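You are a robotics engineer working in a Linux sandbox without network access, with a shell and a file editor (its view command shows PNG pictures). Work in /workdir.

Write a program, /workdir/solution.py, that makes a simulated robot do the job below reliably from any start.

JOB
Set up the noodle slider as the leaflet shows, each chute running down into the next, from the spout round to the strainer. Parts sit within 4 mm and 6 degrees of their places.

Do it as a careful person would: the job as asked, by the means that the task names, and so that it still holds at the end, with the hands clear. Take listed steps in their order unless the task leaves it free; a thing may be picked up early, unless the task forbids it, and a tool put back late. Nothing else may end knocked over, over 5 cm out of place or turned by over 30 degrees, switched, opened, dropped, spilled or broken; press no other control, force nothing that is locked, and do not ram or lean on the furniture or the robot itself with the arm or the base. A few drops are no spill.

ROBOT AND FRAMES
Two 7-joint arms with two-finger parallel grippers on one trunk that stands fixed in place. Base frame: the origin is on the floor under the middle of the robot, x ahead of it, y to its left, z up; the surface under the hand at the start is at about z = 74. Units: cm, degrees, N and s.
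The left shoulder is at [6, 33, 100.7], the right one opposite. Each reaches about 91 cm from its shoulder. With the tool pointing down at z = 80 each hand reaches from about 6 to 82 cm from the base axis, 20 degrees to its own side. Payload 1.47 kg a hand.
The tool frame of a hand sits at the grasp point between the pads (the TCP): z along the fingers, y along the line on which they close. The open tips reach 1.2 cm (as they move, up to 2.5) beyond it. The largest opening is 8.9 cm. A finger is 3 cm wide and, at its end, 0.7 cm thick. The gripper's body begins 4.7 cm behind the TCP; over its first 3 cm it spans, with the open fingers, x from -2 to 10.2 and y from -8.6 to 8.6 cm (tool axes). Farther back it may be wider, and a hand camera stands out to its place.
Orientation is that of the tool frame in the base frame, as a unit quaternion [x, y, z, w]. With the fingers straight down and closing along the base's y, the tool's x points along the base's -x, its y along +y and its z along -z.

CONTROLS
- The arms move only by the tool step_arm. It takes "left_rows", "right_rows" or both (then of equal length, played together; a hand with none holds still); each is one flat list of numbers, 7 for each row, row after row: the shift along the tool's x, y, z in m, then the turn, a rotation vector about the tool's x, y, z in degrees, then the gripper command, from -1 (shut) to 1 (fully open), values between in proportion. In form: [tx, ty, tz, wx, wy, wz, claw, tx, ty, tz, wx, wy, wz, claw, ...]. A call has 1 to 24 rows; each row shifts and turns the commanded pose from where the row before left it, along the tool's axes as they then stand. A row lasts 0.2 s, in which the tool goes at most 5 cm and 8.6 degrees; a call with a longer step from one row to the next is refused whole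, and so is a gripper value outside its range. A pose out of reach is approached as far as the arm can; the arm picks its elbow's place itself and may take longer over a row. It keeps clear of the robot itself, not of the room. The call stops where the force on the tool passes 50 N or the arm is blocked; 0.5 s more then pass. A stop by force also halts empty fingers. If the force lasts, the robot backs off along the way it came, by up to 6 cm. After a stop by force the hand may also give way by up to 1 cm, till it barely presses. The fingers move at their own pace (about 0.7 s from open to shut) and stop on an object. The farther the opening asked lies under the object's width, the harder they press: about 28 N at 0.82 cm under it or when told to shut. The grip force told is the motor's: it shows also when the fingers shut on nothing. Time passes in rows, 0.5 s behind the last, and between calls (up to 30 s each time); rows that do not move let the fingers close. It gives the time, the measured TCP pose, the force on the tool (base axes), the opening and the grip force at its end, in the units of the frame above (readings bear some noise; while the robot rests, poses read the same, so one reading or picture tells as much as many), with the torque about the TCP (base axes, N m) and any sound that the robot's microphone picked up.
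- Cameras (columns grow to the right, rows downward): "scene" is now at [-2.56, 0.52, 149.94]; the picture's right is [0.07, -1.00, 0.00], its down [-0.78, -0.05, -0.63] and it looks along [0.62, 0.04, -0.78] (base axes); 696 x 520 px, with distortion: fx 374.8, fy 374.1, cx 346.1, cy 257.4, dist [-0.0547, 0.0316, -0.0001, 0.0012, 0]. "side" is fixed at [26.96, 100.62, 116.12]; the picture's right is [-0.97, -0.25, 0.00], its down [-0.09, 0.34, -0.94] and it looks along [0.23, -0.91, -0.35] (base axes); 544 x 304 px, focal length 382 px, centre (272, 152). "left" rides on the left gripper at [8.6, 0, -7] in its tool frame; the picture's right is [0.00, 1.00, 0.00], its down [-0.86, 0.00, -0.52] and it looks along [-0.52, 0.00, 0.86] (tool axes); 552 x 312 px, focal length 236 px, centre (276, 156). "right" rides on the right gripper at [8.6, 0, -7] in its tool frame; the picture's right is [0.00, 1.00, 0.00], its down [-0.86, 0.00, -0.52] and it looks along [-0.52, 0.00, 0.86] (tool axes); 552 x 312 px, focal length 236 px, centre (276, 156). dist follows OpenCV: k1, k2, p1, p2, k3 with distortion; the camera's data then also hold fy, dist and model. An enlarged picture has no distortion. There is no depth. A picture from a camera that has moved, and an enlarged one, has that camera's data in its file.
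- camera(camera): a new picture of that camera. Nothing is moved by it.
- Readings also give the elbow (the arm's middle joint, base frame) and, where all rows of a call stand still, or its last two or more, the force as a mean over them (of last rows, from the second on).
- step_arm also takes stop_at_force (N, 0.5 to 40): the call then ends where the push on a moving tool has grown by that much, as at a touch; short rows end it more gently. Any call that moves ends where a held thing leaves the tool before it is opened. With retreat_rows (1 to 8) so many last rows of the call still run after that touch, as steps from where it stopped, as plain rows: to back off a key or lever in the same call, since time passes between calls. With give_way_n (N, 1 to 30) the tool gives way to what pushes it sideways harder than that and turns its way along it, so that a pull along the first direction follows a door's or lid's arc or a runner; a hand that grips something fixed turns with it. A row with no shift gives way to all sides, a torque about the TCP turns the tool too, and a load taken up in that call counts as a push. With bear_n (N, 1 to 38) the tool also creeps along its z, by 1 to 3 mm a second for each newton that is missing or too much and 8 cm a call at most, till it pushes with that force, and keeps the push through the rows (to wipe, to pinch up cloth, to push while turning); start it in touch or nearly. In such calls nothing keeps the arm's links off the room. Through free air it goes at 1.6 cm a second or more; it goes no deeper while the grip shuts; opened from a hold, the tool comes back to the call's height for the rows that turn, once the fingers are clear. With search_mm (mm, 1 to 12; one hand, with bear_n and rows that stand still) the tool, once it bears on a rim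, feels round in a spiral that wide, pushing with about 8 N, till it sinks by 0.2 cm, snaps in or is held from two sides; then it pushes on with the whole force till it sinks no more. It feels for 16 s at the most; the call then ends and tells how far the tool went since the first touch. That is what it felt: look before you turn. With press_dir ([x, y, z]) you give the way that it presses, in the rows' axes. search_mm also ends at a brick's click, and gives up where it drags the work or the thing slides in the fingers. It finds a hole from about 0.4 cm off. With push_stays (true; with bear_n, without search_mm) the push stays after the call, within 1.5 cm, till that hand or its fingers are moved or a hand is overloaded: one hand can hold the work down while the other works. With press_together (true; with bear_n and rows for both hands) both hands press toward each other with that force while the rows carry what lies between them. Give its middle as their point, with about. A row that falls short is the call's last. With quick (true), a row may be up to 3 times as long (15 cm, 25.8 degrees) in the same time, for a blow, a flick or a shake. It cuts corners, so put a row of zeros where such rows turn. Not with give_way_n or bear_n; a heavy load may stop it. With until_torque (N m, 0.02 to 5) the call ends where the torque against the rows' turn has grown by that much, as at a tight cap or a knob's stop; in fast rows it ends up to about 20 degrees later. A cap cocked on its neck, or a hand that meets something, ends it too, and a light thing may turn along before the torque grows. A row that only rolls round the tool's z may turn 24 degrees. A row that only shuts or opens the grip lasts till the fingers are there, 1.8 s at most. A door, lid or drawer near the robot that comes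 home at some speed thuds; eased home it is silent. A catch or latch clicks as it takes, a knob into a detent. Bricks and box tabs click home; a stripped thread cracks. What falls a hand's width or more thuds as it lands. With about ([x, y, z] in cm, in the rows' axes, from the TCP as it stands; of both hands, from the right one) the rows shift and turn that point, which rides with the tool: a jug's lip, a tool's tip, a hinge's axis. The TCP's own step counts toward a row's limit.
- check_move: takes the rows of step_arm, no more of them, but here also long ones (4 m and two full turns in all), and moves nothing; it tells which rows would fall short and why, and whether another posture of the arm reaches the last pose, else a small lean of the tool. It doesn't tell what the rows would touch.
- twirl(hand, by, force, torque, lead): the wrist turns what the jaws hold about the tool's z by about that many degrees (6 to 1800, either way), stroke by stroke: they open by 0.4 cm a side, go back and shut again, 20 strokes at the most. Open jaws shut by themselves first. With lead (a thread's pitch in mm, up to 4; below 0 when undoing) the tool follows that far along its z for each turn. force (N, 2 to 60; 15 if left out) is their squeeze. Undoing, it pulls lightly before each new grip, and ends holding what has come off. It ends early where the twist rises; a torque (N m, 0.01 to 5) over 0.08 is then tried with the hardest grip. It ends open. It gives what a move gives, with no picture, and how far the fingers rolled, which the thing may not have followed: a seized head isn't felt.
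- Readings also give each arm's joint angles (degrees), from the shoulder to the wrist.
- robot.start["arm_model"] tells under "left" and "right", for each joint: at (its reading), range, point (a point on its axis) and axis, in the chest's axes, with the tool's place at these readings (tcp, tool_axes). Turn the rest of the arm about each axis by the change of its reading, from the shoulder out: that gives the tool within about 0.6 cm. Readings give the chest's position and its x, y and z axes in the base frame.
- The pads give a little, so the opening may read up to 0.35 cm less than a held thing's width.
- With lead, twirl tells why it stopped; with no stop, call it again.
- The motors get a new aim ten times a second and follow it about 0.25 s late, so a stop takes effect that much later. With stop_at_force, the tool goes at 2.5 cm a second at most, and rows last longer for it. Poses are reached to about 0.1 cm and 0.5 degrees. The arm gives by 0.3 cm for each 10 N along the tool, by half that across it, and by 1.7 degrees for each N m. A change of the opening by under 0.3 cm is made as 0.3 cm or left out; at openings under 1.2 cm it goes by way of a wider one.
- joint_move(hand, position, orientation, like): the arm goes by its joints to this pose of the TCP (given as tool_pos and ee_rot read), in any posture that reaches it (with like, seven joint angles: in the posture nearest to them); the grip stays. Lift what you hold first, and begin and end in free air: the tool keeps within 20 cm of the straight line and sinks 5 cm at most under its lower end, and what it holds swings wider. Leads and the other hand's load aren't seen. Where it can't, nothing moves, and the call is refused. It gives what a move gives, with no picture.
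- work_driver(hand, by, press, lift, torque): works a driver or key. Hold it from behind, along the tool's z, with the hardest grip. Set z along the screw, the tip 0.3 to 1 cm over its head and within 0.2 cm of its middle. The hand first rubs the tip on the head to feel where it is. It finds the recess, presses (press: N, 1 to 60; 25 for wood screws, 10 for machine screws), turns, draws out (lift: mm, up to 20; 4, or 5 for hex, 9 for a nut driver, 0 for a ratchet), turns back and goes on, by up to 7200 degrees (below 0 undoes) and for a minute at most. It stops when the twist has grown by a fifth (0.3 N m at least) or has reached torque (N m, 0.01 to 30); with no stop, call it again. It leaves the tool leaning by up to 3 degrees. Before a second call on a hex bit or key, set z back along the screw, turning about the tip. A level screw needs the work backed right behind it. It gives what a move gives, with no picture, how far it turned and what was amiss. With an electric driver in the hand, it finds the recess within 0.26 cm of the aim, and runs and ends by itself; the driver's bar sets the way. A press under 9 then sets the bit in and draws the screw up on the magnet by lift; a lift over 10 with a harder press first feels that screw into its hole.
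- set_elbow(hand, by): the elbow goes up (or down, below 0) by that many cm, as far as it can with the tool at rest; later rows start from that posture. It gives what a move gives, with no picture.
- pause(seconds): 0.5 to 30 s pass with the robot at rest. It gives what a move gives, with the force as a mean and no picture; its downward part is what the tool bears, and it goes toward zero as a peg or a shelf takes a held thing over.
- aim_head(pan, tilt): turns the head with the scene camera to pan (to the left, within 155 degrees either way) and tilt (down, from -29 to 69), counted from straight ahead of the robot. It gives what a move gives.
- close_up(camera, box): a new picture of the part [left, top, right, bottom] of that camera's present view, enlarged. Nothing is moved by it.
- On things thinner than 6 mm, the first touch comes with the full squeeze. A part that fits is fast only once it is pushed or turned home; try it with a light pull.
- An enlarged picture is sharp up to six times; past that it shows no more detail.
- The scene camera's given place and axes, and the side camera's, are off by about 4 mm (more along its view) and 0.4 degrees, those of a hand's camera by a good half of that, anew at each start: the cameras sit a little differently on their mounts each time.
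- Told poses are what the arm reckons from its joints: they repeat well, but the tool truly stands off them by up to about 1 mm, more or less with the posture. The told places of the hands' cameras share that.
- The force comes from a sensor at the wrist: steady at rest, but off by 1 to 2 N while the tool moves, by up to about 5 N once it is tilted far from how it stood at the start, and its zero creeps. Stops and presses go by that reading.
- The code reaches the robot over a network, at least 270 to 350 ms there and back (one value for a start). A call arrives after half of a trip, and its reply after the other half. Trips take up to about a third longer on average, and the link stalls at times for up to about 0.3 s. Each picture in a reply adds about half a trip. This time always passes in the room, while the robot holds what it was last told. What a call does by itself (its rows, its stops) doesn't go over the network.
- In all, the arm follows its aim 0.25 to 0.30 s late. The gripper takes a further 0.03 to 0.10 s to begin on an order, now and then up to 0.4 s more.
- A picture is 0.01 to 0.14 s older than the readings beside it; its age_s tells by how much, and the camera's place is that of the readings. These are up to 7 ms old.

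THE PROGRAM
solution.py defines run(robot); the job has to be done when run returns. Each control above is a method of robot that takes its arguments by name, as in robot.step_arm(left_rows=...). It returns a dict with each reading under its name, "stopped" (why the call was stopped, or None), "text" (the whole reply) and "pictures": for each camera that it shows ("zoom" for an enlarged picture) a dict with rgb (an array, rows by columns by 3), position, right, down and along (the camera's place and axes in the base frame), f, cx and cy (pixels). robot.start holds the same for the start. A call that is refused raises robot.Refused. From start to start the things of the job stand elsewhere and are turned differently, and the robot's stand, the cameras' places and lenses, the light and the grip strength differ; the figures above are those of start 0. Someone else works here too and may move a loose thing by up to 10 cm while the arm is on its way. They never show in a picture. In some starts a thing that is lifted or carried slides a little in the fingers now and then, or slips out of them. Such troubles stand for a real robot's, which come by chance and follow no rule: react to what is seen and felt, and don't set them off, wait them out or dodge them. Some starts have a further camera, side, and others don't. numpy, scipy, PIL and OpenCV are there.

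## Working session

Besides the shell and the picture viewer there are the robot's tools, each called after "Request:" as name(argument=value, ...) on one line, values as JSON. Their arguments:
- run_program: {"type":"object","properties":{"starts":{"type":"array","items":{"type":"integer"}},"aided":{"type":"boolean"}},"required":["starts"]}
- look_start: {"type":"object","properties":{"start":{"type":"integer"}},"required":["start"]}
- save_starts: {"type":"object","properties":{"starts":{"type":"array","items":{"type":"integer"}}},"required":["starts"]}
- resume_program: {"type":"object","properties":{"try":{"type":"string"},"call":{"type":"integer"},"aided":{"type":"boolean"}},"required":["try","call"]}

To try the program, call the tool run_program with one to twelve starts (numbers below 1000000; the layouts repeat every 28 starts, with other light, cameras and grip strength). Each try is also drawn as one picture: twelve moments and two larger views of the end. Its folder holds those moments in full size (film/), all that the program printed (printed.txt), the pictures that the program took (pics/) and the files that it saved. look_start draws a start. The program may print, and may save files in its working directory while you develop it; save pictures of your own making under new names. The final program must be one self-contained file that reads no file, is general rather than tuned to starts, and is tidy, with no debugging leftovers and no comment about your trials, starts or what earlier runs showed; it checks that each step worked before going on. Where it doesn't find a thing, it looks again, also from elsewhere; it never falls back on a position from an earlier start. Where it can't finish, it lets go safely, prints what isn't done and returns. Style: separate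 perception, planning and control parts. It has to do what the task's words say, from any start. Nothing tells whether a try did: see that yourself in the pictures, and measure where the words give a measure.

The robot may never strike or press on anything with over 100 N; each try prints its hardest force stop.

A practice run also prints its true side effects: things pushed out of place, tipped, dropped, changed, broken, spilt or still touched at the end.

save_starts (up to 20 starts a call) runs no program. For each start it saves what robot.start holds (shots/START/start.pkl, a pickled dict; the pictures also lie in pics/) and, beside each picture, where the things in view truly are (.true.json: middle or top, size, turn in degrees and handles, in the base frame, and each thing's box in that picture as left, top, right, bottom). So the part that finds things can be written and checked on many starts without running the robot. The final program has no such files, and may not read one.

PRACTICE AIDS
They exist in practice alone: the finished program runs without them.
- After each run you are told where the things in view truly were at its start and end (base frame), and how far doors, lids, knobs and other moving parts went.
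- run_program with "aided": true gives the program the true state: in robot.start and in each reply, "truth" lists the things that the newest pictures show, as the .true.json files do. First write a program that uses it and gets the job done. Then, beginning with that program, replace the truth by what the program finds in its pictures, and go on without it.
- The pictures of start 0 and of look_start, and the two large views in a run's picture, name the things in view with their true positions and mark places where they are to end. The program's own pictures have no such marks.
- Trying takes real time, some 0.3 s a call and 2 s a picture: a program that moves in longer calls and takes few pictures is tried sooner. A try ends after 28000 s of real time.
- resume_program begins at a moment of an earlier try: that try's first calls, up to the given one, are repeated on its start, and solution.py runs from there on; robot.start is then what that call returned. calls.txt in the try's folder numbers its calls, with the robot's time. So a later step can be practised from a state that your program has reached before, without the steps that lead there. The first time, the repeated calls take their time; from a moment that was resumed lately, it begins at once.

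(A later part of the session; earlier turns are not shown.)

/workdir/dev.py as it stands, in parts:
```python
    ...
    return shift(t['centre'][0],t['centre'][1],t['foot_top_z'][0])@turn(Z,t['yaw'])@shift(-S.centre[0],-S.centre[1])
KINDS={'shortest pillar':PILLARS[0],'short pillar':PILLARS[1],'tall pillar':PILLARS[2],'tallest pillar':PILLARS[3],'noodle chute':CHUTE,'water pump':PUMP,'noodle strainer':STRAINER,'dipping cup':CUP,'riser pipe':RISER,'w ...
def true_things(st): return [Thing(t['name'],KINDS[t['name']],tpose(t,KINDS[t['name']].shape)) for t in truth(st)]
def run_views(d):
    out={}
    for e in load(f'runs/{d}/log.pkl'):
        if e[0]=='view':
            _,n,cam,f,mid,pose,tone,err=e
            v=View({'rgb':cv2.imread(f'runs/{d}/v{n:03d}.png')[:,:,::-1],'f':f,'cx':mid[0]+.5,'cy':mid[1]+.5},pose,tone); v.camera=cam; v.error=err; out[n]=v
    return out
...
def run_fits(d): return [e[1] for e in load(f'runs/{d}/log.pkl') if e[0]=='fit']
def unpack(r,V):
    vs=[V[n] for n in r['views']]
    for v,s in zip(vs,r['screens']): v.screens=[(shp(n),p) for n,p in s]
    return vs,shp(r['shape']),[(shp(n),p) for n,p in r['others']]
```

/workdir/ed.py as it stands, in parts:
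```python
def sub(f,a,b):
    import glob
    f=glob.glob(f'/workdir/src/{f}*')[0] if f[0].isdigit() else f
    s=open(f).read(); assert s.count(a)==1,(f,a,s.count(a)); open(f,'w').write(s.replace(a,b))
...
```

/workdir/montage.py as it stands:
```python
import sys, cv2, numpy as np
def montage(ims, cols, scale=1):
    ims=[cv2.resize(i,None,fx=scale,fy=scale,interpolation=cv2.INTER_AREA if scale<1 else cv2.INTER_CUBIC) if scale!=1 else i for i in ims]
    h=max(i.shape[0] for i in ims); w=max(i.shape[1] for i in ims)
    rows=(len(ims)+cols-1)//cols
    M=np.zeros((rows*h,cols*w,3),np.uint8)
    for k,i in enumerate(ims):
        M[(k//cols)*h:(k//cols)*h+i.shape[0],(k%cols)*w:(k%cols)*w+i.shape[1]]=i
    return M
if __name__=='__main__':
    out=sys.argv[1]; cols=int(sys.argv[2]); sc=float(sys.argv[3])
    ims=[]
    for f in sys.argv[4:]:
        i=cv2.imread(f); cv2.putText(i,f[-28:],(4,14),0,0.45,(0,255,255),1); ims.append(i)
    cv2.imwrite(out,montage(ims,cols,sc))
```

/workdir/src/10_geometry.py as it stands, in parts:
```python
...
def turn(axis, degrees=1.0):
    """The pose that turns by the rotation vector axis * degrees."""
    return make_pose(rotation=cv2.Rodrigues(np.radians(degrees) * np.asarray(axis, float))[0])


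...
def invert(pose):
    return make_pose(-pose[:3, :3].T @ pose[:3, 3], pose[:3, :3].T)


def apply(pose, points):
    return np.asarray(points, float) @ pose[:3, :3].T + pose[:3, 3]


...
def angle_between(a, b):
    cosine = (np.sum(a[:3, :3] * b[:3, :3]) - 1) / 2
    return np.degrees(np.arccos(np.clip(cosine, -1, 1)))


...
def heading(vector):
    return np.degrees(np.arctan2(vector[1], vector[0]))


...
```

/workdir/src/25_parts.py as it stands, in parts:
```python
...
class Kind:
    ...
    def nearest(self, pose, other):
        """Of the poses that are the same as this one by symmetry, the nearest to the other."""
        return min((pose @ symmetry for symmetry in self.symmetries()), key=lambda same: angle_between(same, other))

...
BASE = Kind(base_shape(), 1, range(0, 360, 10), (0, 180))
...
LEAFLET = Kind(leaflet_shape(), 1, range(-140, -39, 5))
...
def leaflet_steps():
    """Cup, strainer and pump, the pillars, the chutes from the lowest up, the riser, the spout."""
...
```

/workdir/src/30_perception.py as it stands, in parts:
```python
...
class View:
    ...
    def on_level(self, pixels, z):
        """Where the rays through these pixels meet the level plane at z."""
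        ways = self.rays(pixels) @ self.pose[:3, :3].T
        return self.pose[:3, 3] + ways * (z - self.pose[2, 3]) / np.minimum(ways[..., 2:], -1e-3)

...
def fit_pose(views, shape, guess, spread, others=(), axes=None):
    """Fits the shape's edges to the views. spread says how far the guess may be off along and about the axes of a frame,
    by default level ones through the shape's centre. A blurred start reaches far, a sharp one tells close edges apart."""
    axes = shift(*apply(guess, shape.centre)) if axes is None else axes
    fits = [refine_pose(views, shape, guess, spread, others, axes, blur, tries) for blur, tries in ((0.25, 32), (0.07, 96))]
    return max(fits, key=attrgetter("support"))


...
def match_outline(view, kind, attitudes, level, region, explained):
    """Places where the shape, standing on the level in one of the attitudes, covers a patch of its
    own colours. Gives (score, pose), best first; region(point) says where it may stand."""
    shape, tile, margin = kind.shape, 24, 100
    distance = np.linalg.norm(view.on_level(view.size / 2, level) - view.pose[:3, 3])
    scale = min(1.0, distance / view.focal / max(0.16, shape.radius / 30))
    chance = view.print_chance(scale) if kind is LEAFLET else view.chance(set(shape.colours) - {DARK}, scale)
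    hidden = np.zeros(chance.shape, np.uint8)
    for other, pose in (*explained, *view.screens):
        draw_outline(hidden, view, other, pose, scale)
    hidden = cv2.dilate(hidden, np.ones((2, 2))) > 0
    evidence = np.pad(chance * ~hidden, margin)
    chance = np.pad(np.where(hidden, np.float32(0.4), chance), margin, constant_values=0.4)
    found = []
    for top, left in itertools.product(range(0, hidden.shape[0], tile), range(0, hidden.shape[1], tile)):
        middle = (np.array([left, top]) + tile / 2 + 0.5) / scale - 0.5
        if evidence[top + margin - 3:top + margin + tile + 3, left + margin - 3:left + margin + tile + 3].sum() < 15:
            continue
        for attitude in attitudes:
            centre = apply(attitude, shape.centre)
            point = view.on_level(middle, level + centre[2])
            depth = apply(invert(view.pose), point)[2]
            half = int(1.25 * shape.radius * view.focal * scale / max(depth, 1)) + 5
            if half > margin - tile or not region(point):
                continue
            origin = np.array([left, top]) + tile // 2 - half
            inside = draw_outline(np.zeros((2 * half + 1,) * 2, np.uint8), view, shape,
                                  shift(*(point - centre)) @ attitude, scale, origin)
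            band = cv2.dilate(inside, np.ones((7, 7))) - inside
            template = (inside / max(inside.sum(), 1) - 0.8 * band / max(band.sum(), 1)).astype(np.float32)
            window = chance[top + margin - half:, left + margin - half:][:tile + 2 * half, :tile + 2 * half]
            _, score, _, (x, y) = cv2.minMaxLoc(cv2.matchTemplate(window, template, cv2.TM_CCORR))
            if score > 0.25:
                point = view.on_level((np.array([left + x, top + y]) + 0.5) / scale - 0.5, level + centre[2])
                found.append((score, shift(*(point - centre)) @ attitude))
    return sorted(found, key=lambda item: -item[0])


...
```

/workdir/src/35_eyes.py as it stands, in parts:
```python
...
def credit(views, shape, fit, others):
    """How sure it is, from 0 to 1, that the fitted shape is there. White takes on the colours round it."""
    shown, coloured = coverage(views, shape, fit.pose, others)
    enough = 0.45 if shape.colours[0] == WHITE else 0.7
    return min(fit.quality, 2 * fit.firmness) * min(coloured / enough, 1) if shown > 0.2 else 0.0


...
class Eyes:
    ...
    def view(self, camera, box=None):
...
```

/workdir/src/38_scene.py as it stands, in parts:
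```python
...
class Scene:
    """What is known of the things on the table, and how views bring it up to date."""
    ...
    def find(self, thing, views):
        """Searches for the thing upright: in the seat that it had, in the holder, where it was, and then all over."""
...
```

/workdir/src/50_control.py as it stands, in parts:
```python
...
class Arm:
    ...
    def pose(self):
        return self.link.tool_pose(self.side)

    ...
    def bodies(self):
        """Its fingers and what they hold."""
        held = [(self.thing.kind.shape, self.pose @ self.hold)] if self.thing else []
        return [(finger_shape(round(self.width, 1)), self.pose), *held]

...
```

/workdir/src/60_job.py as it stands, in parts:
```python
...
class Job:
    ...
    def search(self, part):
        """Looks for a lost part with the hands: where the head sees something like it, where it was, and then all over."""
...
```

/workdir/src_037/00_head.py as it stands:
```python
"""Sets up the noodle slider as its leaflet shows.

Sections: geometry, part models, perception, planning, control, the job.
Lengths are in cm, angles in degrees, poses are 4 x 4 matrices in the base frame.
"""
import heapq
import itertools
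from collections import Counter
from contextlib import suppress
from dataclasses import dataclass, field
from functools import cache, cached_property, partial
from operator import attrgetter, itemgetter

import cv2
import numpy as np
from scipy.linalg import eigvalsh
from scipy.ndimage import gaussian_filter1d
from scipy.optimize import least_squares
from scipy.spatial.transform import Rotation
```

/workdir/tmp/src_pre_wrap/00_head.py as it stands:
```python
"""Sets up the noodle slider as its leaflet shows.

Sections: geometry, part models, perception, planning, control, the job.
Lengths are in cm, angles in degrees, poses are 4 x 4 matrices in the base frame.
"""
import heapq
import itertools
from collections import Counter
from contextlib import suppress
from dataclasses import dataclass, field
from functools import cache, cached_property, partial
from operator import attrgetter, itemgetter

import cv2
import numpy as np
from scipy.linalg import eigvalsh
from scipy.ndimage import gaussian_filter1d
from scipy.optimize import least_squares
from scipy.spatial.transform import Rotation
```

```bash
cd /workdir && cat src/00_head.py src/50_control.py; cat debug_tail.py dbg_a.py; cat build.sh
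```

```text
"""Sets up the noodle slider as its leaflet shows.

Sections: geometry, part models, grasps and steps, perception, planning, control, the job.
Lengths are in cm, angles in degrees, poses are 4 x 4 matrices in the base frame.
"""
import heapq
import itertools
from collections import Counter
from contextlib import suppress
from dataclasses import dataclass, field
from functools import cache, cached_property, partial
from operator import attrgetter, itemgetter

import cv2
import numpy as np
from scipy.linalg import eigvalsh
from scipy.ndimage import gaussian_filter1d
from scipy.optimize import least_squares
from scipy.spatial.transform import Rotation


# ------------------------------------------------------------------- control


class Trouble(Exception):
    """A step did not go as planned."""


class Link:
    """The robot's controls and its newest readings."""

    def __init__(self, robot):
        self.robot, self.readings = robot, dict(robot.start)

    def call(self, control, **arguments):
        try:
            reply = getattr(self.robot, control)(**arguments)
        except self.robot.Refused as refusal:
            raise Trouble(f"{control} was refused: {refusal}") from refusal
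        self.readings.update(reply)
        return reply

    def tool_pose(self, side):
        return make_pose(self.readings[f"{side}_tool_pos"], Rotation.from_quat(self.readings[f"{side}_ee_rot"]).as_matrix())


class Arm:
    def __init__(self, link, side):
        self.link, self.side = link, side
        self.opening = FULL_OPENING       # as last asked for
        self.thing = None                 # what it holds
        self.hold = None                  # that thing's pose in the tool frame,
        self.girth = None                 # its width between the pads,
        self.origin = None                # and where it lay, unless it came from the other hand

    @property
    def pose(self):
        return self.link.tool_pose(self.side)

    @property
    def width(self):
        return self.link.readings[f"{self.side}_grip_width"]

    @property
    def wrench(self):
        return np.array([self.link.readings[f"{self.side}_{name}"] for name in ("contact_force", "moment")])

    @property
    def upward_force(self):
        return self.wrench[0, 2]

    @property
    def twisted(self):
        """Whether the upper arm has drifted into a roll, which in time drives the shoulder's joints to their limits."""
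        return abs(self.link.readings[f"{self.side}_joint angles"][2]) > 12

    @property
    def load(self):
        return Load(self.girth, self.thing.kind.shape, self.hold) if self.thing else Load(max(self.opening, self.width))

    @property
    def bodies(self):
        """Its fingers and what they hold."""
        held = [(self.thing.kind.shape, self.pose @ self.hold)] if self.thing else []
        return [(finger_shape(round(self.width, 1)), self.pose), *held]

    def grip(self, thing, girth):
        self.set_opening(0)
        if abs(self.width - girth) > 0.5:
            raise Trouble(f"the fingers didn't shut on the {thing.name}")
        self.thing, self.hold, self.girth = thing, invert(self.pose) @ thing.pose, girth
        self.origin, thing.held_by = None if thing.held_by else thing.pose, self

    def part_with(self):
        """Notes that this hand no longer holds its thing, and gives that."""
        thing, self.thing = self.thing, None
        if thing.held_by is self:
            thing.pose, thing.held_by = self.pose @ self.hold, None
        return thing

    def play(self, poses, **options):
        """Leads the tool through the poses, one to a row; tells why it stopped, or None."""
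        claw = 2 * self.opening / FULL_OPENING - 1
        for chunk in np.array_split(np.array(poses), -(-len(poses) // 24)):
            steps = [invert(a) @ b for a, b in zip([self.pose, *chunk], chunk)]
            rows = [float(value) for step in steps for value in (*step[:3, 3] / 100, *rotation_vector(step), claw)]
            stopped = self.link.call("step_arm", **{f"{self.side}_rows": rows}, **options)["stopped"]
            if self.thing and ("left the tool" in str(stopped) or self.width < self.girth - 0.7):
                thing = self.part_with()
                thing.pose = shift(z=TABLE - thing.kind.shape.bottom(thing.pose)) @ thing.pose
                thing.lost = thing.astray = True
                raise Trouble(f"the {thing.name} slipped out of the fingers")
            if stopped:
                return stopped
            if distance_between(self.pose, chunk[-1]) > 1.2 or angle_between(self.pose, chunk[-1]) > 3:
                return "it fell short"
        return None

    def move(self, *waypoints, pace=3.6):
        """Goes through free air, easing in and out of each waypoint; pace is the longest row."""
        poses = []
        for start, goal in zip((self.pose, *waypoints), waypoints):
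            length, angle = sweep_between(self.side, start, goal)
            count = int(np.pi / 2 * max(length / pace, angle / 6.0)) + 1
            poses += list(poses_between(self.side, start, goal, (1 - np.cos(np.linspace(0, np.pi, count + 1)[1:])) / 2))
        stopped = self.play(poses)
        if stopped:
            raise Trouble(f"the {self.side} arm stopped: {stopped}")

    def slide(self, offset, pace, **options):
        """Shifts the tool without turning it, then rests so that the force reads true."""
        count = int(np.linalg.norm(offset) / pace) + 1
        shares = [*np.linspace(0, 1, count + 1)[1:], 1, 1]
        return self.play([shift(*share * np.asarray(offset)) @ self.pose for share in shares], **options)

    def lower_into(self, tool):
        """Lowers the tool into this pose, exactly as far as the held part's foot goes. The arm rounds steps under a
        millimetre or half a degree, so each shift goes together with a step up or down, and the least turns are left out."""
        foot = self.hold[:3, 3]
        for rise in (0.3, 0) * 3:
            turned = tool if angle_between(self.pose, tool) > 0.3 else self.pose
            goal = shift(*apply(tool, foot) + rise * Z - apply(turned, foot)) @ turned
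            self.play([*poses_between(self.side, self.pose, goal, [0.5]), goal, goal, goal])
            miss = apply(tool, foot) - apply(self.pose, foot)
            if rise == 0 and np.linalg.norm(miss[:2]) < 0.5 * self.thing.kind.play and angle_between(self.pose, tool) < 0.3:
                return

    def poke(self, tool, most_unloaded):
        """Lowers the tool towards this pose in short steps, minding the force. It pushes the held part home if that goes
        in, and else comes back up. Gives the height at which it was borne, 0 for home, and how far off its axis."""
        entry, foot = self.thing.kind.entry, self.hold[:3, 3]
        self.lower_into(shift(z=entry + 0.45) @ tool)
        idle, unloaded, sunk = self.wrench, min(self.upward_force, most_unloaded), 0
        while sunk < entry + 1.4:
            step = 0.25 if sunk else 0.45
            self.slide(-step * Z, pace=0.15)
            sunk += step
            height, push = apply(self.pose, foot)[2] - apply(tool, foot)[2], self.upward_force - unloaded
            entered = height < 0.62 * entry
            if push > (10 if entered else self.thing.kind.nudge):
                break
        (force, moment), lever = self.wrench - idle, self.pose[:3, :3] @ foot
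        touch = (lever[2] * force + np.cross(Z, 100 * moment)) / max(force[2], 2) - lever
        home = entered and push > 3 and height < 0.35
        self.slide((max(0.04 * push, 0.12) if home else sunk + 0.3) * Z, pace=0.4)
        return 0 if home else height + 0.02 * push, touch[:2]

    def insert(self, tool, search, tries):
        """Tries the held part round where this tool pose puts it, as long as it comes down on the seat's rim;
        tells whether it went home."""
        entry = self.thing.kind.entry
        if self.feel(shift(z=entry + 0.9) @ tool, force=5, pace=0.5):
            self.slide(1.0 * Z, pace=0.5)
            return False
        self.slide(0 * Z, pace=1)
        most_unloaded = self.upward_force + 1.5
        for _ in range(tries):
            aim = search.aim()
            height, touch = self.poke(shift(*aim) @ tool, most_unloaded)
            if height == 0 or abs(height - entry) > 0.5:
                break
            search.note_miss(aim, touch)
        return height == 0

    def feel(self, goal, force, pace):
        """Goes straight towards the goal; tells whether a touch ended the move."""
        count = int(max(distance_between(self.pose, goal) / pace, angle_between(self.pose, goal) / 2)) + 1
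        poses = poses_between(self.side, self.pose, goal, np.linspace(0, 1, count + 1)[1:])
        return self.play(poses, stop_at_force=force) is not None

    def set_opening(self, opening):
        self.opening = min(opening, FULL_OPENING)
        self.play([self.pose] * 2)

    def raise_elbow(self):
        """Brings the elbow back up to where the planner counts on it, if it has drifted off."""
        elbow = self.link.readings[f"{self.side}_elbow"]
        highest = postures(self.side, self.pose).links[0, 0]
        if np.linalg.norm(highest - elbow) > 10:
            self.link.call("set_elbow", hand=self.side, by=float(max(highest[2] - elbow[2], 0) + 1))

    def jump(self, goal):
        """Goes by the joints, into the posture that the planner counts on."""
        self.link.call("joint_move", hand=self.side, position=goal[:3, 3].tolist(),
                       orientation=Rotation.from_matrix(goal[:3, :3]).as_quat().tolist(),
                       like=postures(self.side, goal).joints[0].tolist())


# ---- debug hooks (practice only)
import pickle as _pk, time as _tm, traceback as _tb
np.set_printoptions(precision=2, suppress=True, linewidth=200)
_LOG = []
def _wrap(cls, name, after):
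    old = getattr(cls, name)
    def new(self, *a, **k):
        r = old(self, *a, **k); after(self, r, *a, **k); return r
    setattr(cls, name, new)
_N = [0]
def _saw(self, view, camera, box=None):
    _N[0] += 1; view.number = _N[0]
    cv2.imwrite(f"v{_N[0]:03d}.png", np.ascontiguousarray(view.rgb[:, :, ::-1]).astype(np.uint8))
    _LOG.append(("view", _N[0], camera, view.focal, view.middle, view.pose, view.tone, self.errors[camera].copy()))
_wrap(Eyes, "view", _saw)
_run = run
def run(robot):
    t = _tm.time()
    try:
        _run(robot)
    except Exception:
        print(_tb.format_exc()[-350:]); _tb.print_exc(file=open("trace.txt", "w"))
    _pk.dump(_LOG, open("log.pkl", "wb"))
    print("real", round(_tm.time() - t), "cpu", round(_tm.process_time()))
_SHAPES = {"base": BASE, "holder": HOLDER, "leaflet": LEAFLET, "carton": CARTON, "riser": RISER, "cup": CUP, "strainer": STRAINER, "pump": PUMP, "chute": CHUTE, "spout": SPOUT, **{f"p{k}": p for k, p in enumerate(PILLARS)}}
def _name(shape):
    for n, k in _SHAPES.items():
        if k.shape is shape: return n
    return round(float(np.abs(shape.corners[:, 1]).min() * 2), 1)
_fit_pose = fit_pose
_last = [None]
def fit_pose(views, shape, guess, spread, others=(), axes=None):
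    fit = _fit_pose(views, shape, guess, spread, others, axes)
    fit.record = dict(views=[v.number for v in views], shape=_name(shape), guess=guess, spread=spread, others=[(_name(s), p) for s, p in others],
                      screens=[[(_name(s), p) for s, p in v.screens] for v in views], axes=axes, pose=fit.pose, quality=fit.quality, support=fit.support, firmness=fit.firmness, stage=_stage[-1])
    _LOG.append(("fit", fit.record)); _last[0] = fit
    return fit
_credit = credit
def credit(views, shape, fit, others):
    c = _credit(views, shape, fit, others); _last[0] = fit; fit.record["credit"] = c
    return c
_stage = [""]
_out = open("detail.txt", "w")
def _say(*a):
    print(*a, file=_out, flush=True)
def _staged(cls, name):
    old = getattr(cls, name)
    def new(self, *a, **k):
        _stage.append(name)
        try: return old(self, *a, **k)
        finally: _stage.pop()
    setattr(cls, name, new)
def _before(cls, name, first):
    old = getattr(cls, name)
    def new(self, *a, **k):
        first(self, *a, **k); return old(self, *a, **k)
    setattr(cls, name, new)
_init = Trouble.__init__
def _trouble(self, text):
    _say("   !! call", _calls[0], text); _init(self, text)
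Trouble.__init__ = _trouble
def _delta(a, b): return "d%s r%s" % (b[:3, 3] - a[:3, 3], rotation_vector(b @ invert(a)).round(1))
def _fitline(tag):
    f = _last[0]; r = f.record
    _say("  ", tag, "v", r["views"], "q %.2f f %.2f s %.2f c %.2f" % (f.quality, f.firmness, f.support, r.get("credit", -1)), _delta(r["guess"], f.pose))
_calls = [0]
def _called(self, reply, control, **k):
    _calls[0] += 1
    if reply.get("stopped"): _say("   stop at call", _calls[0], reply["stopped"][:110])
    for line in reply["text"].split("\n"):
        if "out of reach" in line or "sound" in line or "heard" in line: _say("   NOTE call", _calls[0], line[:200])
    if control == "joint_move" and abs(reply[k["hand"] + "_joint angles"][2]) > 8: _say("   jump call", _calls[0], _posture(_job[0].arms[k["hand"]]))
    if control == "set_elbow": _say("   elbow by %.1f" % k["by"], _posture(_job[0].arms[k["hand"]]))
    if "truth" in reply: _LOG.append(("truth", _calls[0], reply["truth"]))
    if _calls[0] % 100 == 0: _pk.dump(_LOG, open("log.pkl", "wb"))
_wrap(Link, "call", _called)
_job = [None]
_wrap(Job, "__init__", lambda self, r, robot: _job.__setitem__(0, self))
_old_update = Scene.update
def _show(t): return (t.name[:9], *np.round(t.centre, 1).tolist(), round(heading(t.pose[:, 0])), round(tilt_of(t.pose)))
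def _update(self, views):
    before = {t: t.pose for t in self.fixtures + self.parts}
    _old_update(self, views)
    _say("   survey v", views[0].number, "lost", [t.name for t in before if t.lost], "changed", [_show(t) for t in before if t.pose is not before[t]])
Scene.update = _update
_wrap(Scene, "review", lambda self, r, thing, views: thing.lost and _fitline("review lost " + thing.name))
_wrap(Scene, "traces_of", lambda self, r, part, views: _say("   traces of", part.name, np.round(r, 1).tolist()))
_wrap(Scene, "locate", lambda self, r, part, views: (_say("   locate v", [v.number for v in views], "LOST" if part.lost else _show(part)), _fitline("  last fit")))
def _cal(self, r):
    _say(*[(c, e[:3, 3], rotation_vector(e)) for c, e in self.eyes.errors.items()], self.scene.base.pose[:3, 3], heading(self.scene.base.pose[:, 0]))
_wrap(Job, "calibrate", _cal)
_before(Job, "mount", lambda self, step: _say("==", step.name, "call", _calls[0], "t", self.link.readings["clock"]))
_before(Job, "put_down", lambda self, arm: _say("   PUT DOWN call", _calls[0]))
_before(Job, "hand_over", lambda self, arm, step: _say("   HANDOVER call", _calls[0]))
_before(Job, "set_in", lambda self, arm, goal: _say("   set in at", goal[:3, 3], "call", _calls[0]))
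_wrap(Planner, "handover", lambda self, h, side, g: h and self.thing.held_by and _say("   meeting", apply(h.pose, self.thing.kind.shape.centre), "cost %.1f" % h.cost, "slants %.0f %.0f" % (180 - tilt_of(h.pose @ g.pose), 180 - tilt_of(h.pose @ h.grasp.pose)), "lean %.0f" % (180 - tilt_of(h.grasp.pose))))
_wrap(Scene, "measure", lambda self, r, *a, **k: _fitline("measure"))
_wrap(Scene, "measure_hold", lambda self, r, kind, views, tool, hold: (_fitline("hold"), r is not None and (distance_between(r, hold) > 0.4 or angle_between(r, hold) > 4) and _say("   HOLD MOVED", _delta(hold, r))))
_wrap(Scene, "measure_seat", lambda self, r, *a, **k: _fitline("seat"))
_wrap(Job, "approach", lambda self, t, *a: _say("   plan", t.side, "cost %.1f gap %.2f w %.2f slant %.0f" % (t.cost, t.room[0], t.grasp.width, 180 - tilt_of(t.tool)), "set by", self.plan.setting.side, _posture(self.arms[t.side])))
def _posture(arm):
    p = postures(arm.side, arm.pose)
    return "J %s model J7 %.0f elbow off %.0f" % (np.round(arm.link.readings[arm.side + "_joint angles"]).astype(int), p.joints[0, 6], np.linalg.norm(p.links[0, 0] - arm.link.readings[arm.side + "_elbow"]))
_wrap(Job, "let_go", lambda self, r, arm: _say("   left at", _posture(arm)))
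_wrap(Arm, "set_opening", lambda self, r, o: _say("   opening %.2f ->" % o, self.width, "F", self.link.readings[self.side + "_contact_force"], "call", _calls[0]))
_wrap(Arm, "feel", lambda self, r, goal, **k: r and _say("   feel", r, _delta(goal, self.pose), "F", self.link.readings[self.side + "_contact_force"], "M", self.link.readings[self.side + "_moment"]))
_trace = []
_wrap(Arm, "lower_into", lambda self, r, tool: (_trace.clear(), _trace.extend([(self.pose @ self.hold - tool @ self.hold)[:3, 3], "a%.1f" % angle_between(self.pose, tool), round(self.upward_force, 1)])))
_aim = [0]
_wrap(SeatSearch, "aim", lambda self, r: _aim.__setitem__(0, r))
_wrap(Arm, "slide", lambda self, r, *a, **k: _trace.append(round(float(self.upward_force), 1)))
_wrap(Arm, "poke", lambda self, r, tool, most: _say("   poke", r[0] == 0, "%.2f" % r[0], "aim", _aim[0], "touch", r[1], "<%.1f" % most, *_trace))
def _sits(self, r, step, pose):
    if _stage[-1] != "find":
        place = step.kind.nearest(self.place_of(step) @ step.sags[0], pose)
        _say("   SITS", r, apply(pose, step.kind.shape.centre) - apply(place, step.kind.shape.centre), rotation_vector(pose @ invert(place)).round(1))
_wrap(Scene, "sits_right", _sits)
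for _n in ("review", "find", "locate", "measure", "measure_hold", "measure_seat"): _staged(Scene, _n)
_staged(Job, "calibrate")
#!/bin/bash
cd /workdir; cat src/*.py > solution.py; for f in "$@"; do cat $f >> solution.py; done; python -c "import solution" && wc -l solution.py
```

```bash
cd /workdir && sed -n 52,78p src/60_job.py; cat src/20_models.py | sed -n 95,142p; cat > tmp/lf2.py <<'E'
from dev import *
d='039_start62'; V=run_views(d); F=run_fits(d)
rs=[r for r in F if r['shape']=='leaflet' and r['views'][0] in (1,)]
v=V[1]; vs,S,o=unpack(rs[0],V)
print([n for n,p in rs[0]['others']])
base=[p for n,p in rs[0]['others'] if n=='base'][0]; bc=apply(base,BASE.shape.centre); print(bc)
region=lambda p:(abs(p[0]-bc[0]-8)<34)&(abs(p[1]-bc[1])<75)
ms=match_outline(v,LEAFLET,[turn(Z,y) for y in LEAFLET.headings],74,region,o)
for s,p in ms[:25]: print('%.2f'%s,apply(p,S.centre),round(heading(p[:,0])))
print(len(ms), S.radius, S.centre)
E
./py tmp/lf2.py
```

```text
    def park(self, arm):
        if not is_parked(arm):
            arm.raise_elbow()
            arm.move(*self.route(arm, PARKING[arm.side]))
            if arm.twisted:
                arm.jump(PARKING[arm.side])

    # Looking

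    def scene_views(self):
        middle = np.array([50, 0, TABLE + 3]) if self.scene.base.pose is None else self.scene.base.centre
        return [self.eyes.view("scene")] + [self.eyes.view_of("scene", middle + (3, y, 0), 25) for y in (-32, 5, 38)]

    def survey(self):
        """Looks over the table with the hands out of the way, and with the head turned too if something is lost."""
        for arm in self.arms.values():
            self.park(arm)
        for pan in HEAD_PANS:
            self.link.call("aim_head", pan=pan, tilt=HEAD_TILT)
            self.scene.update(self.scene_views())
            if not any(thing.lost and not thing.astray for thing in (self.scene.base, *self.scene.parts)):
                break
        if self.scene.base.lost:
            raise Trouble("the base is nowhere to be seen")

    def search(self, part):

def holder_shape():
    return Shape([block((-13, -3.6, 0), (13, 3.6, 2), BEECH), *map(hole_mark, HOLDER_HOLES)])


def leaflet_shape():
    """A card that leans back on its stand; its lower edge lies along x, the stand at +y."""
    return Shape([loft([[(x, 0, 0), (x, 19.3, 0), (x, 14.9, 26.4)] for x in (-21, 21)], WHITE)])


def carton_shape():
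    return Shape([block((-17, -11.5, 0), (17, 11.5, 9.5), TEAL)])


FULL_OPENING = 8.88


def finger_reach(opening):
    """How far the finger tips lie beyond the TCP; they swing on a parallel linkage."""
    return np.sqrt(5.5 ** 2 - (opening / 2 - 0.9) ** 2) - 3.0


def finger_boxes(opening):
    """The fingers and their links as (low, high) corners in the tool frame."""
    tip, inner = finger_reach(opening), opening / 2
    one = np.array([[(-1.55, inner, tip - 4.0), (1.55, inner + 0.7, tip)],
                    [(-0.8, inner + 0.7, tip - 4.0), (0.8, inner + 1.4, tip - 0.85)],
                    [(-1.3, inner + 0.3, tip - 6.6), (1.3, inner + 2.6, tip - 4.0)],
                    [(-0.7, inner + 2.0, -8.5), (0.7, 5.0 + 0.42 * opening, tip - 5.2)]])
    return np.concatenate([one, np.sort(one * (1, -1, 1), axis=1)])


HAND_BOXES = np.array([[(-2.4, -5.4, -8.0), (2.6, 5.4, -4.5)], [(-3.6, -5.3, -15.0), (3.6, 5.3, -8.0)],
                       [(-5.7, -1.9, -12.2), (-3.0, 1.9, -7.8)], [(-3.8, -5.2, -18.0), (3.8, 5.2, -15.0)],
                       [(7.2, -1.5, -10.0), (11.0, 1.5, -6.0)], [(3.6, -0.7, -13.0), (8.0, 0.7, -8.6)]])


@cache
def finger_shape(opening):
    return Shape([block(low, high, DARK) for low, high in finger_boxes(opening)])


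HAND_SHAPE = Shape([block(low, high, DARK) for low, high in (*HAND_BOXES, [(-5, -5, -30), (5, 5, -18)])])
LIMB_SHAPE = Shape([lathe([(6, -9), (10, -4), (10, 27), (6, 35)], DARK)])      # with the berth that the robot gives it


def hand_bodies(tool, opening):
    return [(finger_shape(round(opening, 1)), tool), (HAND_SHAPE, tool)]
['base', 'carton']
[45.25  0.25 76.62]
0.47 [70.38 -0.64 87.2 ] -65
0.47 [70.33  0.23 87.2 ] -70
0.47 [70.43 -1.52 87.2 ] -60
0.46 [70.29  1.11 87.2 ] -110
0.46 [70.33  0.23 87.2 ] -75
0.46 [70.47 -2.39 87.2 ] -55
0.46 [70.24  1.98 87.2 ] -115
0.46 [70.24  1.98 87.2 ] -80
0.45 [82.52 12.91 87.2 ] -120
0.45 [80.99 12.75 87.2 ] -115
0.45 [79.49 12.6  87.2 ] -110
0.45 [70.33  0.23 87.2 ] -105
0.45 [78.02 12.45 87.2 ] -95
0.45 [79.49 12.6  87.2 ] -105
0.44 [82.52 12.91 87.2 ] -125
0.44 [78.02 12.45 87.2 ] -100
0.44 [70.19  2.86 87.2 ] -85
0.44 [79.49 12.6  87.2 ] -140
0.44 [78.02 12.45 87.2 ] -90
0.44 [70.47 -2.39 87.2 ] -50
0.44 [70.14  3.73 87.2 ] -120
0.43 [79.49 12.6  87.2 ] -135
0.43 [84.07 13.07 87.2 ] -130
0.43 [70.38 -0.64 87.2 ] -100
0.43 [78.02 12.45 87.2 ] -85
65 26.615080311733045 [ 0.    9.65 13.2 ]
```

```bash
cd /workdir && cat > tmp/e.py <<'E'
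from ed import *
sub('30','''        middle = (np.array([left, top]) + tile / 2 + 0.5) / scale - 0.5
        if evidence[top + margin - 3:top + margin + tile + 3, left + margin - 3:left + margin + tile + 3].sum() < 15:
            continue
        for attitude in attitudes:
            centre = apply(attitude, shape.centre)
            point = view.on_level(middle, level + centre[2])
            depth = apply(invert(view.pose), point)[2]
            half = int(1.25 * shape.radius * view.focal * scale / max(depth, 1)) + 5
            if half > margin - tile or not region(point):
                continue
''','''        spots = ((left, top) + tile * np.array([(0.5, 0.5), (0, 0), (0, 1), (1, 0), (1, 1)]) + 0.5) / scale - 0.5
        if evidence[top + margin - 3:top + margin + tile + 3, left + margin - 3:left + margin + tile + 3].sum() < 15:
            continue
        for attitude in attitudes:
            centre = apply(attitude, shape.centre)
            point, *corners = view.on_level(spots, level + centre[2])
            depth = apply(invert(view.pose), point)[2]
            half = int(1.25 * shape.radius * view.focal * scale / max(depth, 1)) + 5
            if half > margin - tile or not region(corners).any():
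                continue
''')
sub('30','''            if score > 0.25:
                point = view.on_level((np.array([left + x, top + y]) + 0.5) / scale - 0.5, level + centre[2])
                found.append''','''            point = view.on_level((np.array([left + x, top + y]) + 0.5) / scale - 0.5, level + centre[2])
            if score > 0.25 and region(point):
                found.append''')
sub('30','region(point) says where it may stand','region(points) says where it may stand')
E
cat ed.py | head -20; cp tmp/e.py e_tmp.py; python e_tmp.py; rm e_tmp.py
sed -i 's/^region=.*/region=lambda p:(abs(np.transpose(p)[0]-bc[0]-8)<34)\&(abs(np.transpose(p)[1]-bc[1])<75)/' tmp/lf2.py; ./py tmp/lf2.py | head -12; ls runs | tail -50; ls shots; ls shots/0 shots/0/pics
```

```text
def sub(f,a,b):
    import glob
    f=glob.glob(f'/workdir/src/{f}*')[0] if f[0].isdigit() else f
    s=open(f).read(); assert s.count(a)==1,(f,a,s.count(a)); open(f,'w').write(s.replace(a,b))
def between(f,a,b,new):
    import glob
    f=glob.glob(f'/workdir/src/{f}*')[0] if f[0].isdigit() else f
    s=open(f).read(); assert s.count(a)==1,(f,a,s.count(a)); i=s.index(a); j=s.index(b,i+1) if b else len(s); open(f,'w').write(s[:i]+new+s[j:])
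['base', 'carton']
[45.25  0.25 76.62]
0.63 [77.12  2.25 87.2 ] -95
0.62 [77.12  2.25 87.2 ] -85
0.62 [77.12  2.25 87.2 ] -90
0.62 [77.12  2.25 87.2 ] -100
0.60 [77.31 -1.41 87.2 ] -105
0.58 [77.31 -1.41 87.2 ] -110
0.57 [78.67  0.46 87.2 ] -115
0.56 [80.25 -1.36 87.2 ] -120
0.55 [78.57  2.3  87.2 ] -80
0.55 [80.25 -1.36 87.2 ] -125
029_start7
029_start8
029_start9
030_start3
031_start3
032_start3
033_start10
034_start10
035_start10
035_start12
035_start13
035_start3
035_start5
035_start7
036_start28
036_start29
036_start30
036_start31
036_start32
036_start33
036_start34
036_start35
036_start36
036_start37
036_start38
036_start39
037_start29
037_start31
037_start34
037_start35
037_start40
037_start41
037_start56
037_start58
038_start29
038_start3
038_start34
038_start40
039_start57
039_start59
039_start60
039_start61
039_start62
039_start63
039_start64
039_start65
039_start66
039_start67
039_start68
039_start69
0
1
10
11
12
13
2
3
4
5
6
7
8
9
shots/0:
pics
start.pkl

shots/0/pics:
000_left.json
000_left.png
000_left.true.json
000_right.json
000_right.png
000_right.true.json
000_scene.json
000_scene.png
000_scene.true.json
000_side.json
000_side.png
000_side.true.json
```

```bash
cd /workdir && cat > tmp/fx.py <<'E'
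from dev import *
import sys,re
ds=sorted(d for d in os.listdir('runs') if d[:3] in sys.argv[1].split(','))
for d in ds:
    st=int(d.split('start')[1])%28
    tr={t.name:t for t in true_things(st)}
    V=run_views(d)
    lines=[l for l in open(f'runs/{d}/detail.txt') if 'survey v' in l]
    firsts=[int(re.search(r'survey v (\d+)',l).group(1)) for l in lines]
    picks=[firsts[0]]+[n for n in firsts if n>12][:1]
    for n in picks:
        sc=Scene(leaflet_steps()); views=[V[n+k] for k in range(4)]
        cr={}
        _c=credit
        out=[]
        for thing in sc.fixtures:
            vs=views[:1] if thing.kind.shape.radius>17 else views[1:]
            sc.find(thing,vs)
            if thing.lost: out.append(thing.name[:6]+' LOST'); continue
            o=sc.bodies(thing); f=fit_pose(vs,thing.kind.shape,thing.pose,(.2,.2,.1,.1,.1,1),o); c=credit(vs,thing.kind.shape,f,o)
            t={'base':'slider base','leaflet':'slider leaflet','pillar holder':'pillar holder'}.get(thing.name)
            if t in tr: out.append('%s d%.1f a%.0f c%.2f'%(thing.name[:6],np.linalg.norm((thing.centre-tr[t].centre)[:2]),angle_between(thing.kind.nearest(thing.pose,tr[t].pose),tr[t].pose),c))
            else: out.append('%s %s %.0f c%.2f'%(thing.name[:6],thing.centre[:2].round(1),heading(thing.pose[:,0]),c))
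        print(d,n,' | '.join(out),flush=True)
E
(./py tmp/fx.py 036,038 > tmp/fx1.txt 2>&1 &) ; ./py tmp/fx.py 037,039 > tmp/fx2.txt 2>&1; sleep 5; cat tmp/fx1.txt tmp/fx2.txt
```

```text
036_start28 1 base d0.4 a0 c0.95 | carton [ 83.3 -54.3] 89 c0.99 | leafle [84.4 -6.2] -94 c0.95 | pillar d0.9 a1 c0.45
036_start28 15 base d0.1 a0 c0.95 | carton [ 83.6 -54.8] 88 c1.00 | leafle [84.9 -6.6] -95 c0.98 | pillar d0.1 a0 c0.45
036_start29 1 base d0.8 a0 c0.96 | carton [ 77.8 -65.4] 88 c0.87 | leafle d0.9 a0 c0.96 | pillar d1.0 a1 c0.49
036_start29 19 base d0.2 a0 c0.96 | carton [ 78.9 -64.9] 88 c0.99 | leafle d0.3 a0 c0.99 | pillar d0.1 a0 c0.49
036_start30 1 base d0.1 a0 c0.94 | carton [ 83.2 -54.8] 88 c0.88 | leafle d0.2 a0 c0.95 | pillar d0.2 a0 c0.46
036_start30 15 base d0.2 a0 c0.95 | carton [ 83.7 -54.9] 88 c0.99 | leafle d0.4 a0 c1.00 | pillar d0.2 a0 c0.46
036_start31 1 base d0.5 a0 c0.95 | carton [ 79.2 -59.4] 88 c0.99 | leafle d0.7 a0 c0.97 | pillar d0.5 a0 c0.45
036_start31 15 base d0.1 a0 c0.96 | carton [ 78.8 -59.8] 88 c0.99 | leafle d0.3 a0 c0.99 | pillar d0.1 a0 c0.44
036_start32 1 base d0.3 a0 c0.95 | carton [ 78.7 -49.7] 88 c0.99 | leafle d0.3 a0 c0.96 | pillar d0.4 a0 c0.46
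036_start32 19 base d0.3 a0 c0.94 | carton [ 78.7 -50. ] 88 c0.95 | leafle d0.3 a0 c0.99 | pillar d0.2 a1 c0.43
036_start33 1 base d0.7 a0 c0.96 | carton [ 83.7 -55.6] 88 c1.00 | leafle d0.8 a0 c0.96 | pillar d0.8 a0 c0.47
036_start33 15 base d0.1 a0 c0.96 | carton [ 83.7 -54.9] 88 c1.00 | leafle d0.3 a0 c0.99 | pillar d0.1 a0 c0.46
036_start34 1 base d0.7 a0 c0.95 | carton [ 79.3 -54.3] 88 c0.92 | leafle d0.8 a0 c0.97 | pillar d0.5 a0 c0.46
036_start34 15 base d0.1 a0 c0.96 | carton [ 78.8 -54.7] 88 c1.00 | leafle d0.2 a0 c0.99 | pillar d0.1 a0 c0.44
036_start35 1 base d0.2 a0 c0.95 | carton [ 78.5 -54.8] 88 c0.87 | leafle d0.2 a0 c0.96 | pillar d0.1 a0 c0.46
036_start35 15 base d0.2 a0 c0.95 | carton [ 78.8 -54.8] 88 c0.95 | leafle d0.3 a0 c0.99 | pillar d0.1 a0 c0.44
036_start36 1 base d0.7 a1 c0.94 | carton [ 83.9 -50.4] 87 c0.99 | leafle d1.5 a0 c0.89 | pillar d1.0 a0 c0.42
036_start36 15 base d0.1 a0 c0.95 | carton [ 83.8 -49.8] 88 c0.99 | leafle d0.1 a0 c0.98 | pillar d0.1 a1 c0.41
036_start37 1 base d0.1 a0 c0.95 | carton [ 88.7 -54.9] 88 c1.00 | leafle [88.8 -0.4] -83 c0.96 | pillar d0.2 a0 c0.47
036_start37 15 base d0.2 a0 c0.95 | carton [ 88.8 -54.7] 88 c1.00 | leafle [89.1 -0.3] -83 c0.98 | pillar d0.2 a0 c0.48
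036_start38 1 base d0.3 a0 c0.94 | carton [ 78.8 -59.2] 88 c0.89 | leafle d0.5 a1 c0.96 | pillar d0.4 a0 c0.48
036_start38 19 base d0.2 a0 c0.95 | carton [ 79.  -59.7] 88 c0.99 | leafle d0.3 a1 c0.99 | pillar d0.2 a0 c0.45
036_start39 1 base d0.5 a0 c0.96 | carton [ 87.7 -64.6] 88 c0.86 | leafle [88.6 -6.6] -83 c0.94 | pillar [68.8 24.2] 91 c0.50
036_start39 15 base d0.1 a0 c0.96 | carton [ 88.5 -64.9] 88 c1.00 | leafle [89.2 -6.7] -84 c0.99 | pillar [69.5 24.2] 91 c0.48
038_start29 1 base d0.8 a0 c0.96 | carton [ 77.8 -65.4] 88 c0.88 | leafle d0.9 a0 c0.97 | pillar d1.0 a1 c0.49
038_start29 19 base d0.2 a0 c0.96 | carton [ 78.9 -64.8] 88 c0.99 | leafle d0.3 a0 c0.99 | pillar d0.1 a0 c0.48
038_start3 1 base d0.1 a0 c0.94 | carton [ 78.9 -60.3] 88 c0.99 | leafle d0.3 a0 c0.95 | pillar d0.1 a0 c0.45
038_start3 15 base d0.2 a0 c0.95 | carton [ 78.8 -59.8] 88 c0.99 | leafle d0.3 a0 c0.99 | pillar d0.1 a0 c0.43
038_start34 1 base d0.7 a0 c0.95 | carton [ 79.3 -54.3] 88 c0.90 | leafle d0.8 a0 c0.96 | pillar d0.5 a0 c0.46
038_start34 15 base d0.1 a0 c0.95 | carton [ 78.8 -54.7] 88 c1.00 | leafle d0.2 a0 c0.99 | pillar d0.1 a0 c0.44
038_start40 1 base d0.1 a1 c0.96 | carton [ 88.  -64.7] 88 c0.85 | leafle [83.9 -1.4] -91 c0.96 | pillar d0.2 a0 c0.49
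038_start40 15 base d0.2 a0 c0.96 | carton [ 88.6 -64.9] 88 c0.95 | leafle [84.  -1.4] -90 c0.99 | pillar d0.1 a0 c0.49
037_start29 1 base d0.8 a0 c0.96 | carton [ 77.8 -65.4] 88 c0.88 | leafle d0.9 a0 c0.97 | pillar d1.0 a1 c0.49
037_start29 19 base d0.2 a0 c0.96 | carton [ 78.9 -64.8] 88 c0.99 | leafle d0.3 a0 c0.99 | pillar d0.1 a0 c0.48
037_start31 1 base d0.5 a0 c0.95 | carton [ 79.2 -59.4] 88 c1.00 | leafle d0.7 a0 c0.97 | pillar d0.5 a0 c0.45
037_start31 15 base d0.1 a0 c0.96 | carton [ 78.8 -59.8] 88 c0.99 | leafle d0.3 a0 c0.99 | pillar d0.0 a0 c0.44
037_start34 1 base d0.7 a0 c0.95 | carton [ 79.3 -54.2] 89 c0.92 | leafle d0.8 a0 c0.97 | pillar d0.5 a0 c0.45
037_start34 15 base d0.1 a0 c0.95 | carton [ 78.8 -54.7] 88 c1.00 | leafle d0.2 a0 c0.99 | pillar d0.1 a0 c0.44
037_start35 1 base d0.2 a0 c0.95 | carton [ 78.5 -54.8] 88 c0.87 | leafle d0.2 a0 c0.96 | pillar d0.1 a0 c0.46
037_start35 15 base d0.2 a0 c0.96 | carton [ 78.8 -54.7] 88 c0.94 | leafle d0.3 a0 c1.00 | pillar d0.1 a0 c0.44
037_start40 1 base d0.1 a1 c0.96 | carton [ 88.  -64.7] 88 c0.85 | leafle [83.9 -1.4] -91 c0.96 | pillar d0.2 a0 c0.49
037_start40 15 base d0.2 a0 c0.96 | carton [ 88.7 -64.9] 88 c0.95 | leafle [84.  -1.5] -90 c0.99 | pillar d0.1 a0 c0.50
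037_start41 1 base d0.9 a0 c0.96 | carton [ 89.6 -64.5] 88 c0.99 | leafle [86.9 -7.8] -84 c0.94 | pillar d0.8 a1 c0.49
037_start41 15 base d0.0 a0 c0.97 | carton [ 88.5 -64.9] 88 c0.95 | leafle [86.  -8.3] -85 c0.97 | pillar d0.1 a0 c0.50
037_start56 1 base d0.6 a0 c0.95 | carton [ 83.9 -54.4] 88 c0.90 | leafle [85.3 -6.2] -95 c0.97 | pillar d0.6 a0 c0.46
037_start56 15 base d0.1 a0 c0.95 | carton [ 83.7 -54.9] 88 c0.99 | leafle [84.9 -6.6] -95 c0.99 | pillar d0.1 a0 c0.44
037_start58 1 base d0.6 a0 c0.96 | carton [ 83.3 -55.4] 88 c0.99 | leafle d0.6 a1 c0.97 | pillar d0.7 a0 c0.48
037_start58 15 base d0.1 a0 c0.96 | carton [ 83.8 -54.8] 88 c0.99 | leafle d0.2 a1 c0.99 | pillar d0.1 a0 c0.46
039_start57 1 base d0.4 a0 c0.95 | carton [ 79.4 -65.3] 88 c0.99 | leafle d0.5 a0 c0.96 | pillar d0.3 a0 c0.48
039_start57 15 base d0.2 a0 c0.95 | carton [ 78.7 -64.9] 88 c0.99 | leafle d0.4 a0 c0.99 | pillar d0.2 a1 c0.49
039_start59 1 base d0.5 a0 c0.94 | carton [ 78.2 -60.1] 88 c0.99 | leafle d0.5 a0 c0.96 | pillar d0.8 a0 c0.45
039_start59 15 base d0.1 a0 c0.95 | carton [ 78.5 -59.8] 88 c1.00 | leafle d0.3 a0 c0.99 | pillar d0.1 a1 c0.45
039_start60 1 base d0.4 a0 c0.95 | carton [ 78.4 -50.6] 88 c1.00 | leafle d1.0 a0 c0.96 | pillar d0.4 a1 c0.47
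039_start60 15 base d0.2 a0 c0.94 | carton [ 78.7 -50. ] 88 c1.00 | leafle d0.3 a0 c1.00 | pillar d0.2 a0 c0.43
039_start61 1 base d0.1 a0 c0.95 | carton [ 83.9 -54.7] 89 c1.00 | leafle d0.2 a0 c0.98 | pillar d0.5 a0 c0.47
039_start61 15 base d0.2 a0 c0.95 | carton [ 84.  -54.8] 88 c1.00 | leafle d0.4 a0 c1.00 | pillar d0.1 a0 c0.46
039_start62 1 base d0.3 a0 c0.95 | carton [ 78.7 -54.6] 88 c1.00 | leafle d0.3 a1 c0.97 | pillar d0.5 a0 c0.47
039_start62 23 base d0.1 a0 c0.96 | carton [ 78.9 -54.8] 88 c0.99 | leafle d0.2 a0 c0.99 | pillar d0.1 a0 c0.43
039_start63 1 base d0.6 a0 c0.95 | carton [ 79.5 -56. ] 88 c0.97 | leafle d1.2 a0 c0.92 | pillar d0.4 a0 c0.46
039_start63 15 base d0.1 a0 c0.95 | carton [ 78.9 -54.8] 88 c0.98 | leafle d0.3 a0 c0.99 | pillar d0.1 a0 c0.44
039_start64 1 base d0.7 a0 c0.96 | carton [ 84.1 -50.1] 88 c0.96 | leafle d0.8 a0 c0.95 | pillar d0.7 a0 c0.42
039_start64 15 base d0.1 a0 c0.96 | carton [ 83.5 -49.9] 88 c0.99 | leafle d0.1 a0 c0.98 | pillar d0.1 a0 c0.41
039_start65 1 base d0.5 a0 c0.94 | carton [ 88.2 -55.1] 88 c1.00 | leafle [88.4 -0.6] -83 c0.94 | pillar d0.6 a0 c0.47
039_start65 15 base d0.2 a0 c0.96 | carton [ 88.8 -54.9] 88 c1.00 | leafle [89.1 -0.5] -83 c0.96 | pillar d0.1 a0 c0.48
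039_start66 1 base d1.9 a0 c0.95 | carton [ 81.2 -61.2] 88 c0.95 | leafle d3.1 a1 c0.82 | pillar d1.9 a1 c0.48
039_start66 19 base d0.2 a0 c0.95 | carton [ 78.8 -59.8] 88 c0.99 | leafle d0.2 a1 c0.98 | pillar d0.2 a0 c0.46
039_start67 1 base d0.8 a0 c0.95 | carton [ 86.9 -64.4] 88 c0.82 | leafle [88.1 -6.8] -83 c0.88 | pillar [68.5 23.9] 91 c0.47
039_start67 15 base d0.1 a0 c0.95 | carton [ 88.7 -64.8] 88 c0.95 | leafle [89.3 -6.6] -83 c0.97 | pillar [69.5 24.3] 91 c0.48
039_start68 1 base d0.5 a0 c0.95 | carton [ 89.1 -64.7] 88 c0.94 | leafle [84.4 -1.1] -90 c0.89 | pillar d0.9 a0 c0.49
039_start68 15 base d0.1 a0 c0.97 | carton [ 88.8 -64.8] 88 c0.99 | leafle [84.  -1.3] -90 c0.99 | pillar d0.1 a0 c0.49
039_start69 1 base d0.2 a0 c0.95 | carton [ 88.2 -65. ] 88 c0.96 | leafle [86.  -8.5] -85 c0.97 | pillar d0.2 a0 c0.49
039_start69 15 base d0.2 a0 c0.96 | carton [ 88.6 -65. ] 88 c0.99 | leafle [86.2 -8.3] -85 c0.99 | pillar d0.2 a0 c0.49
```

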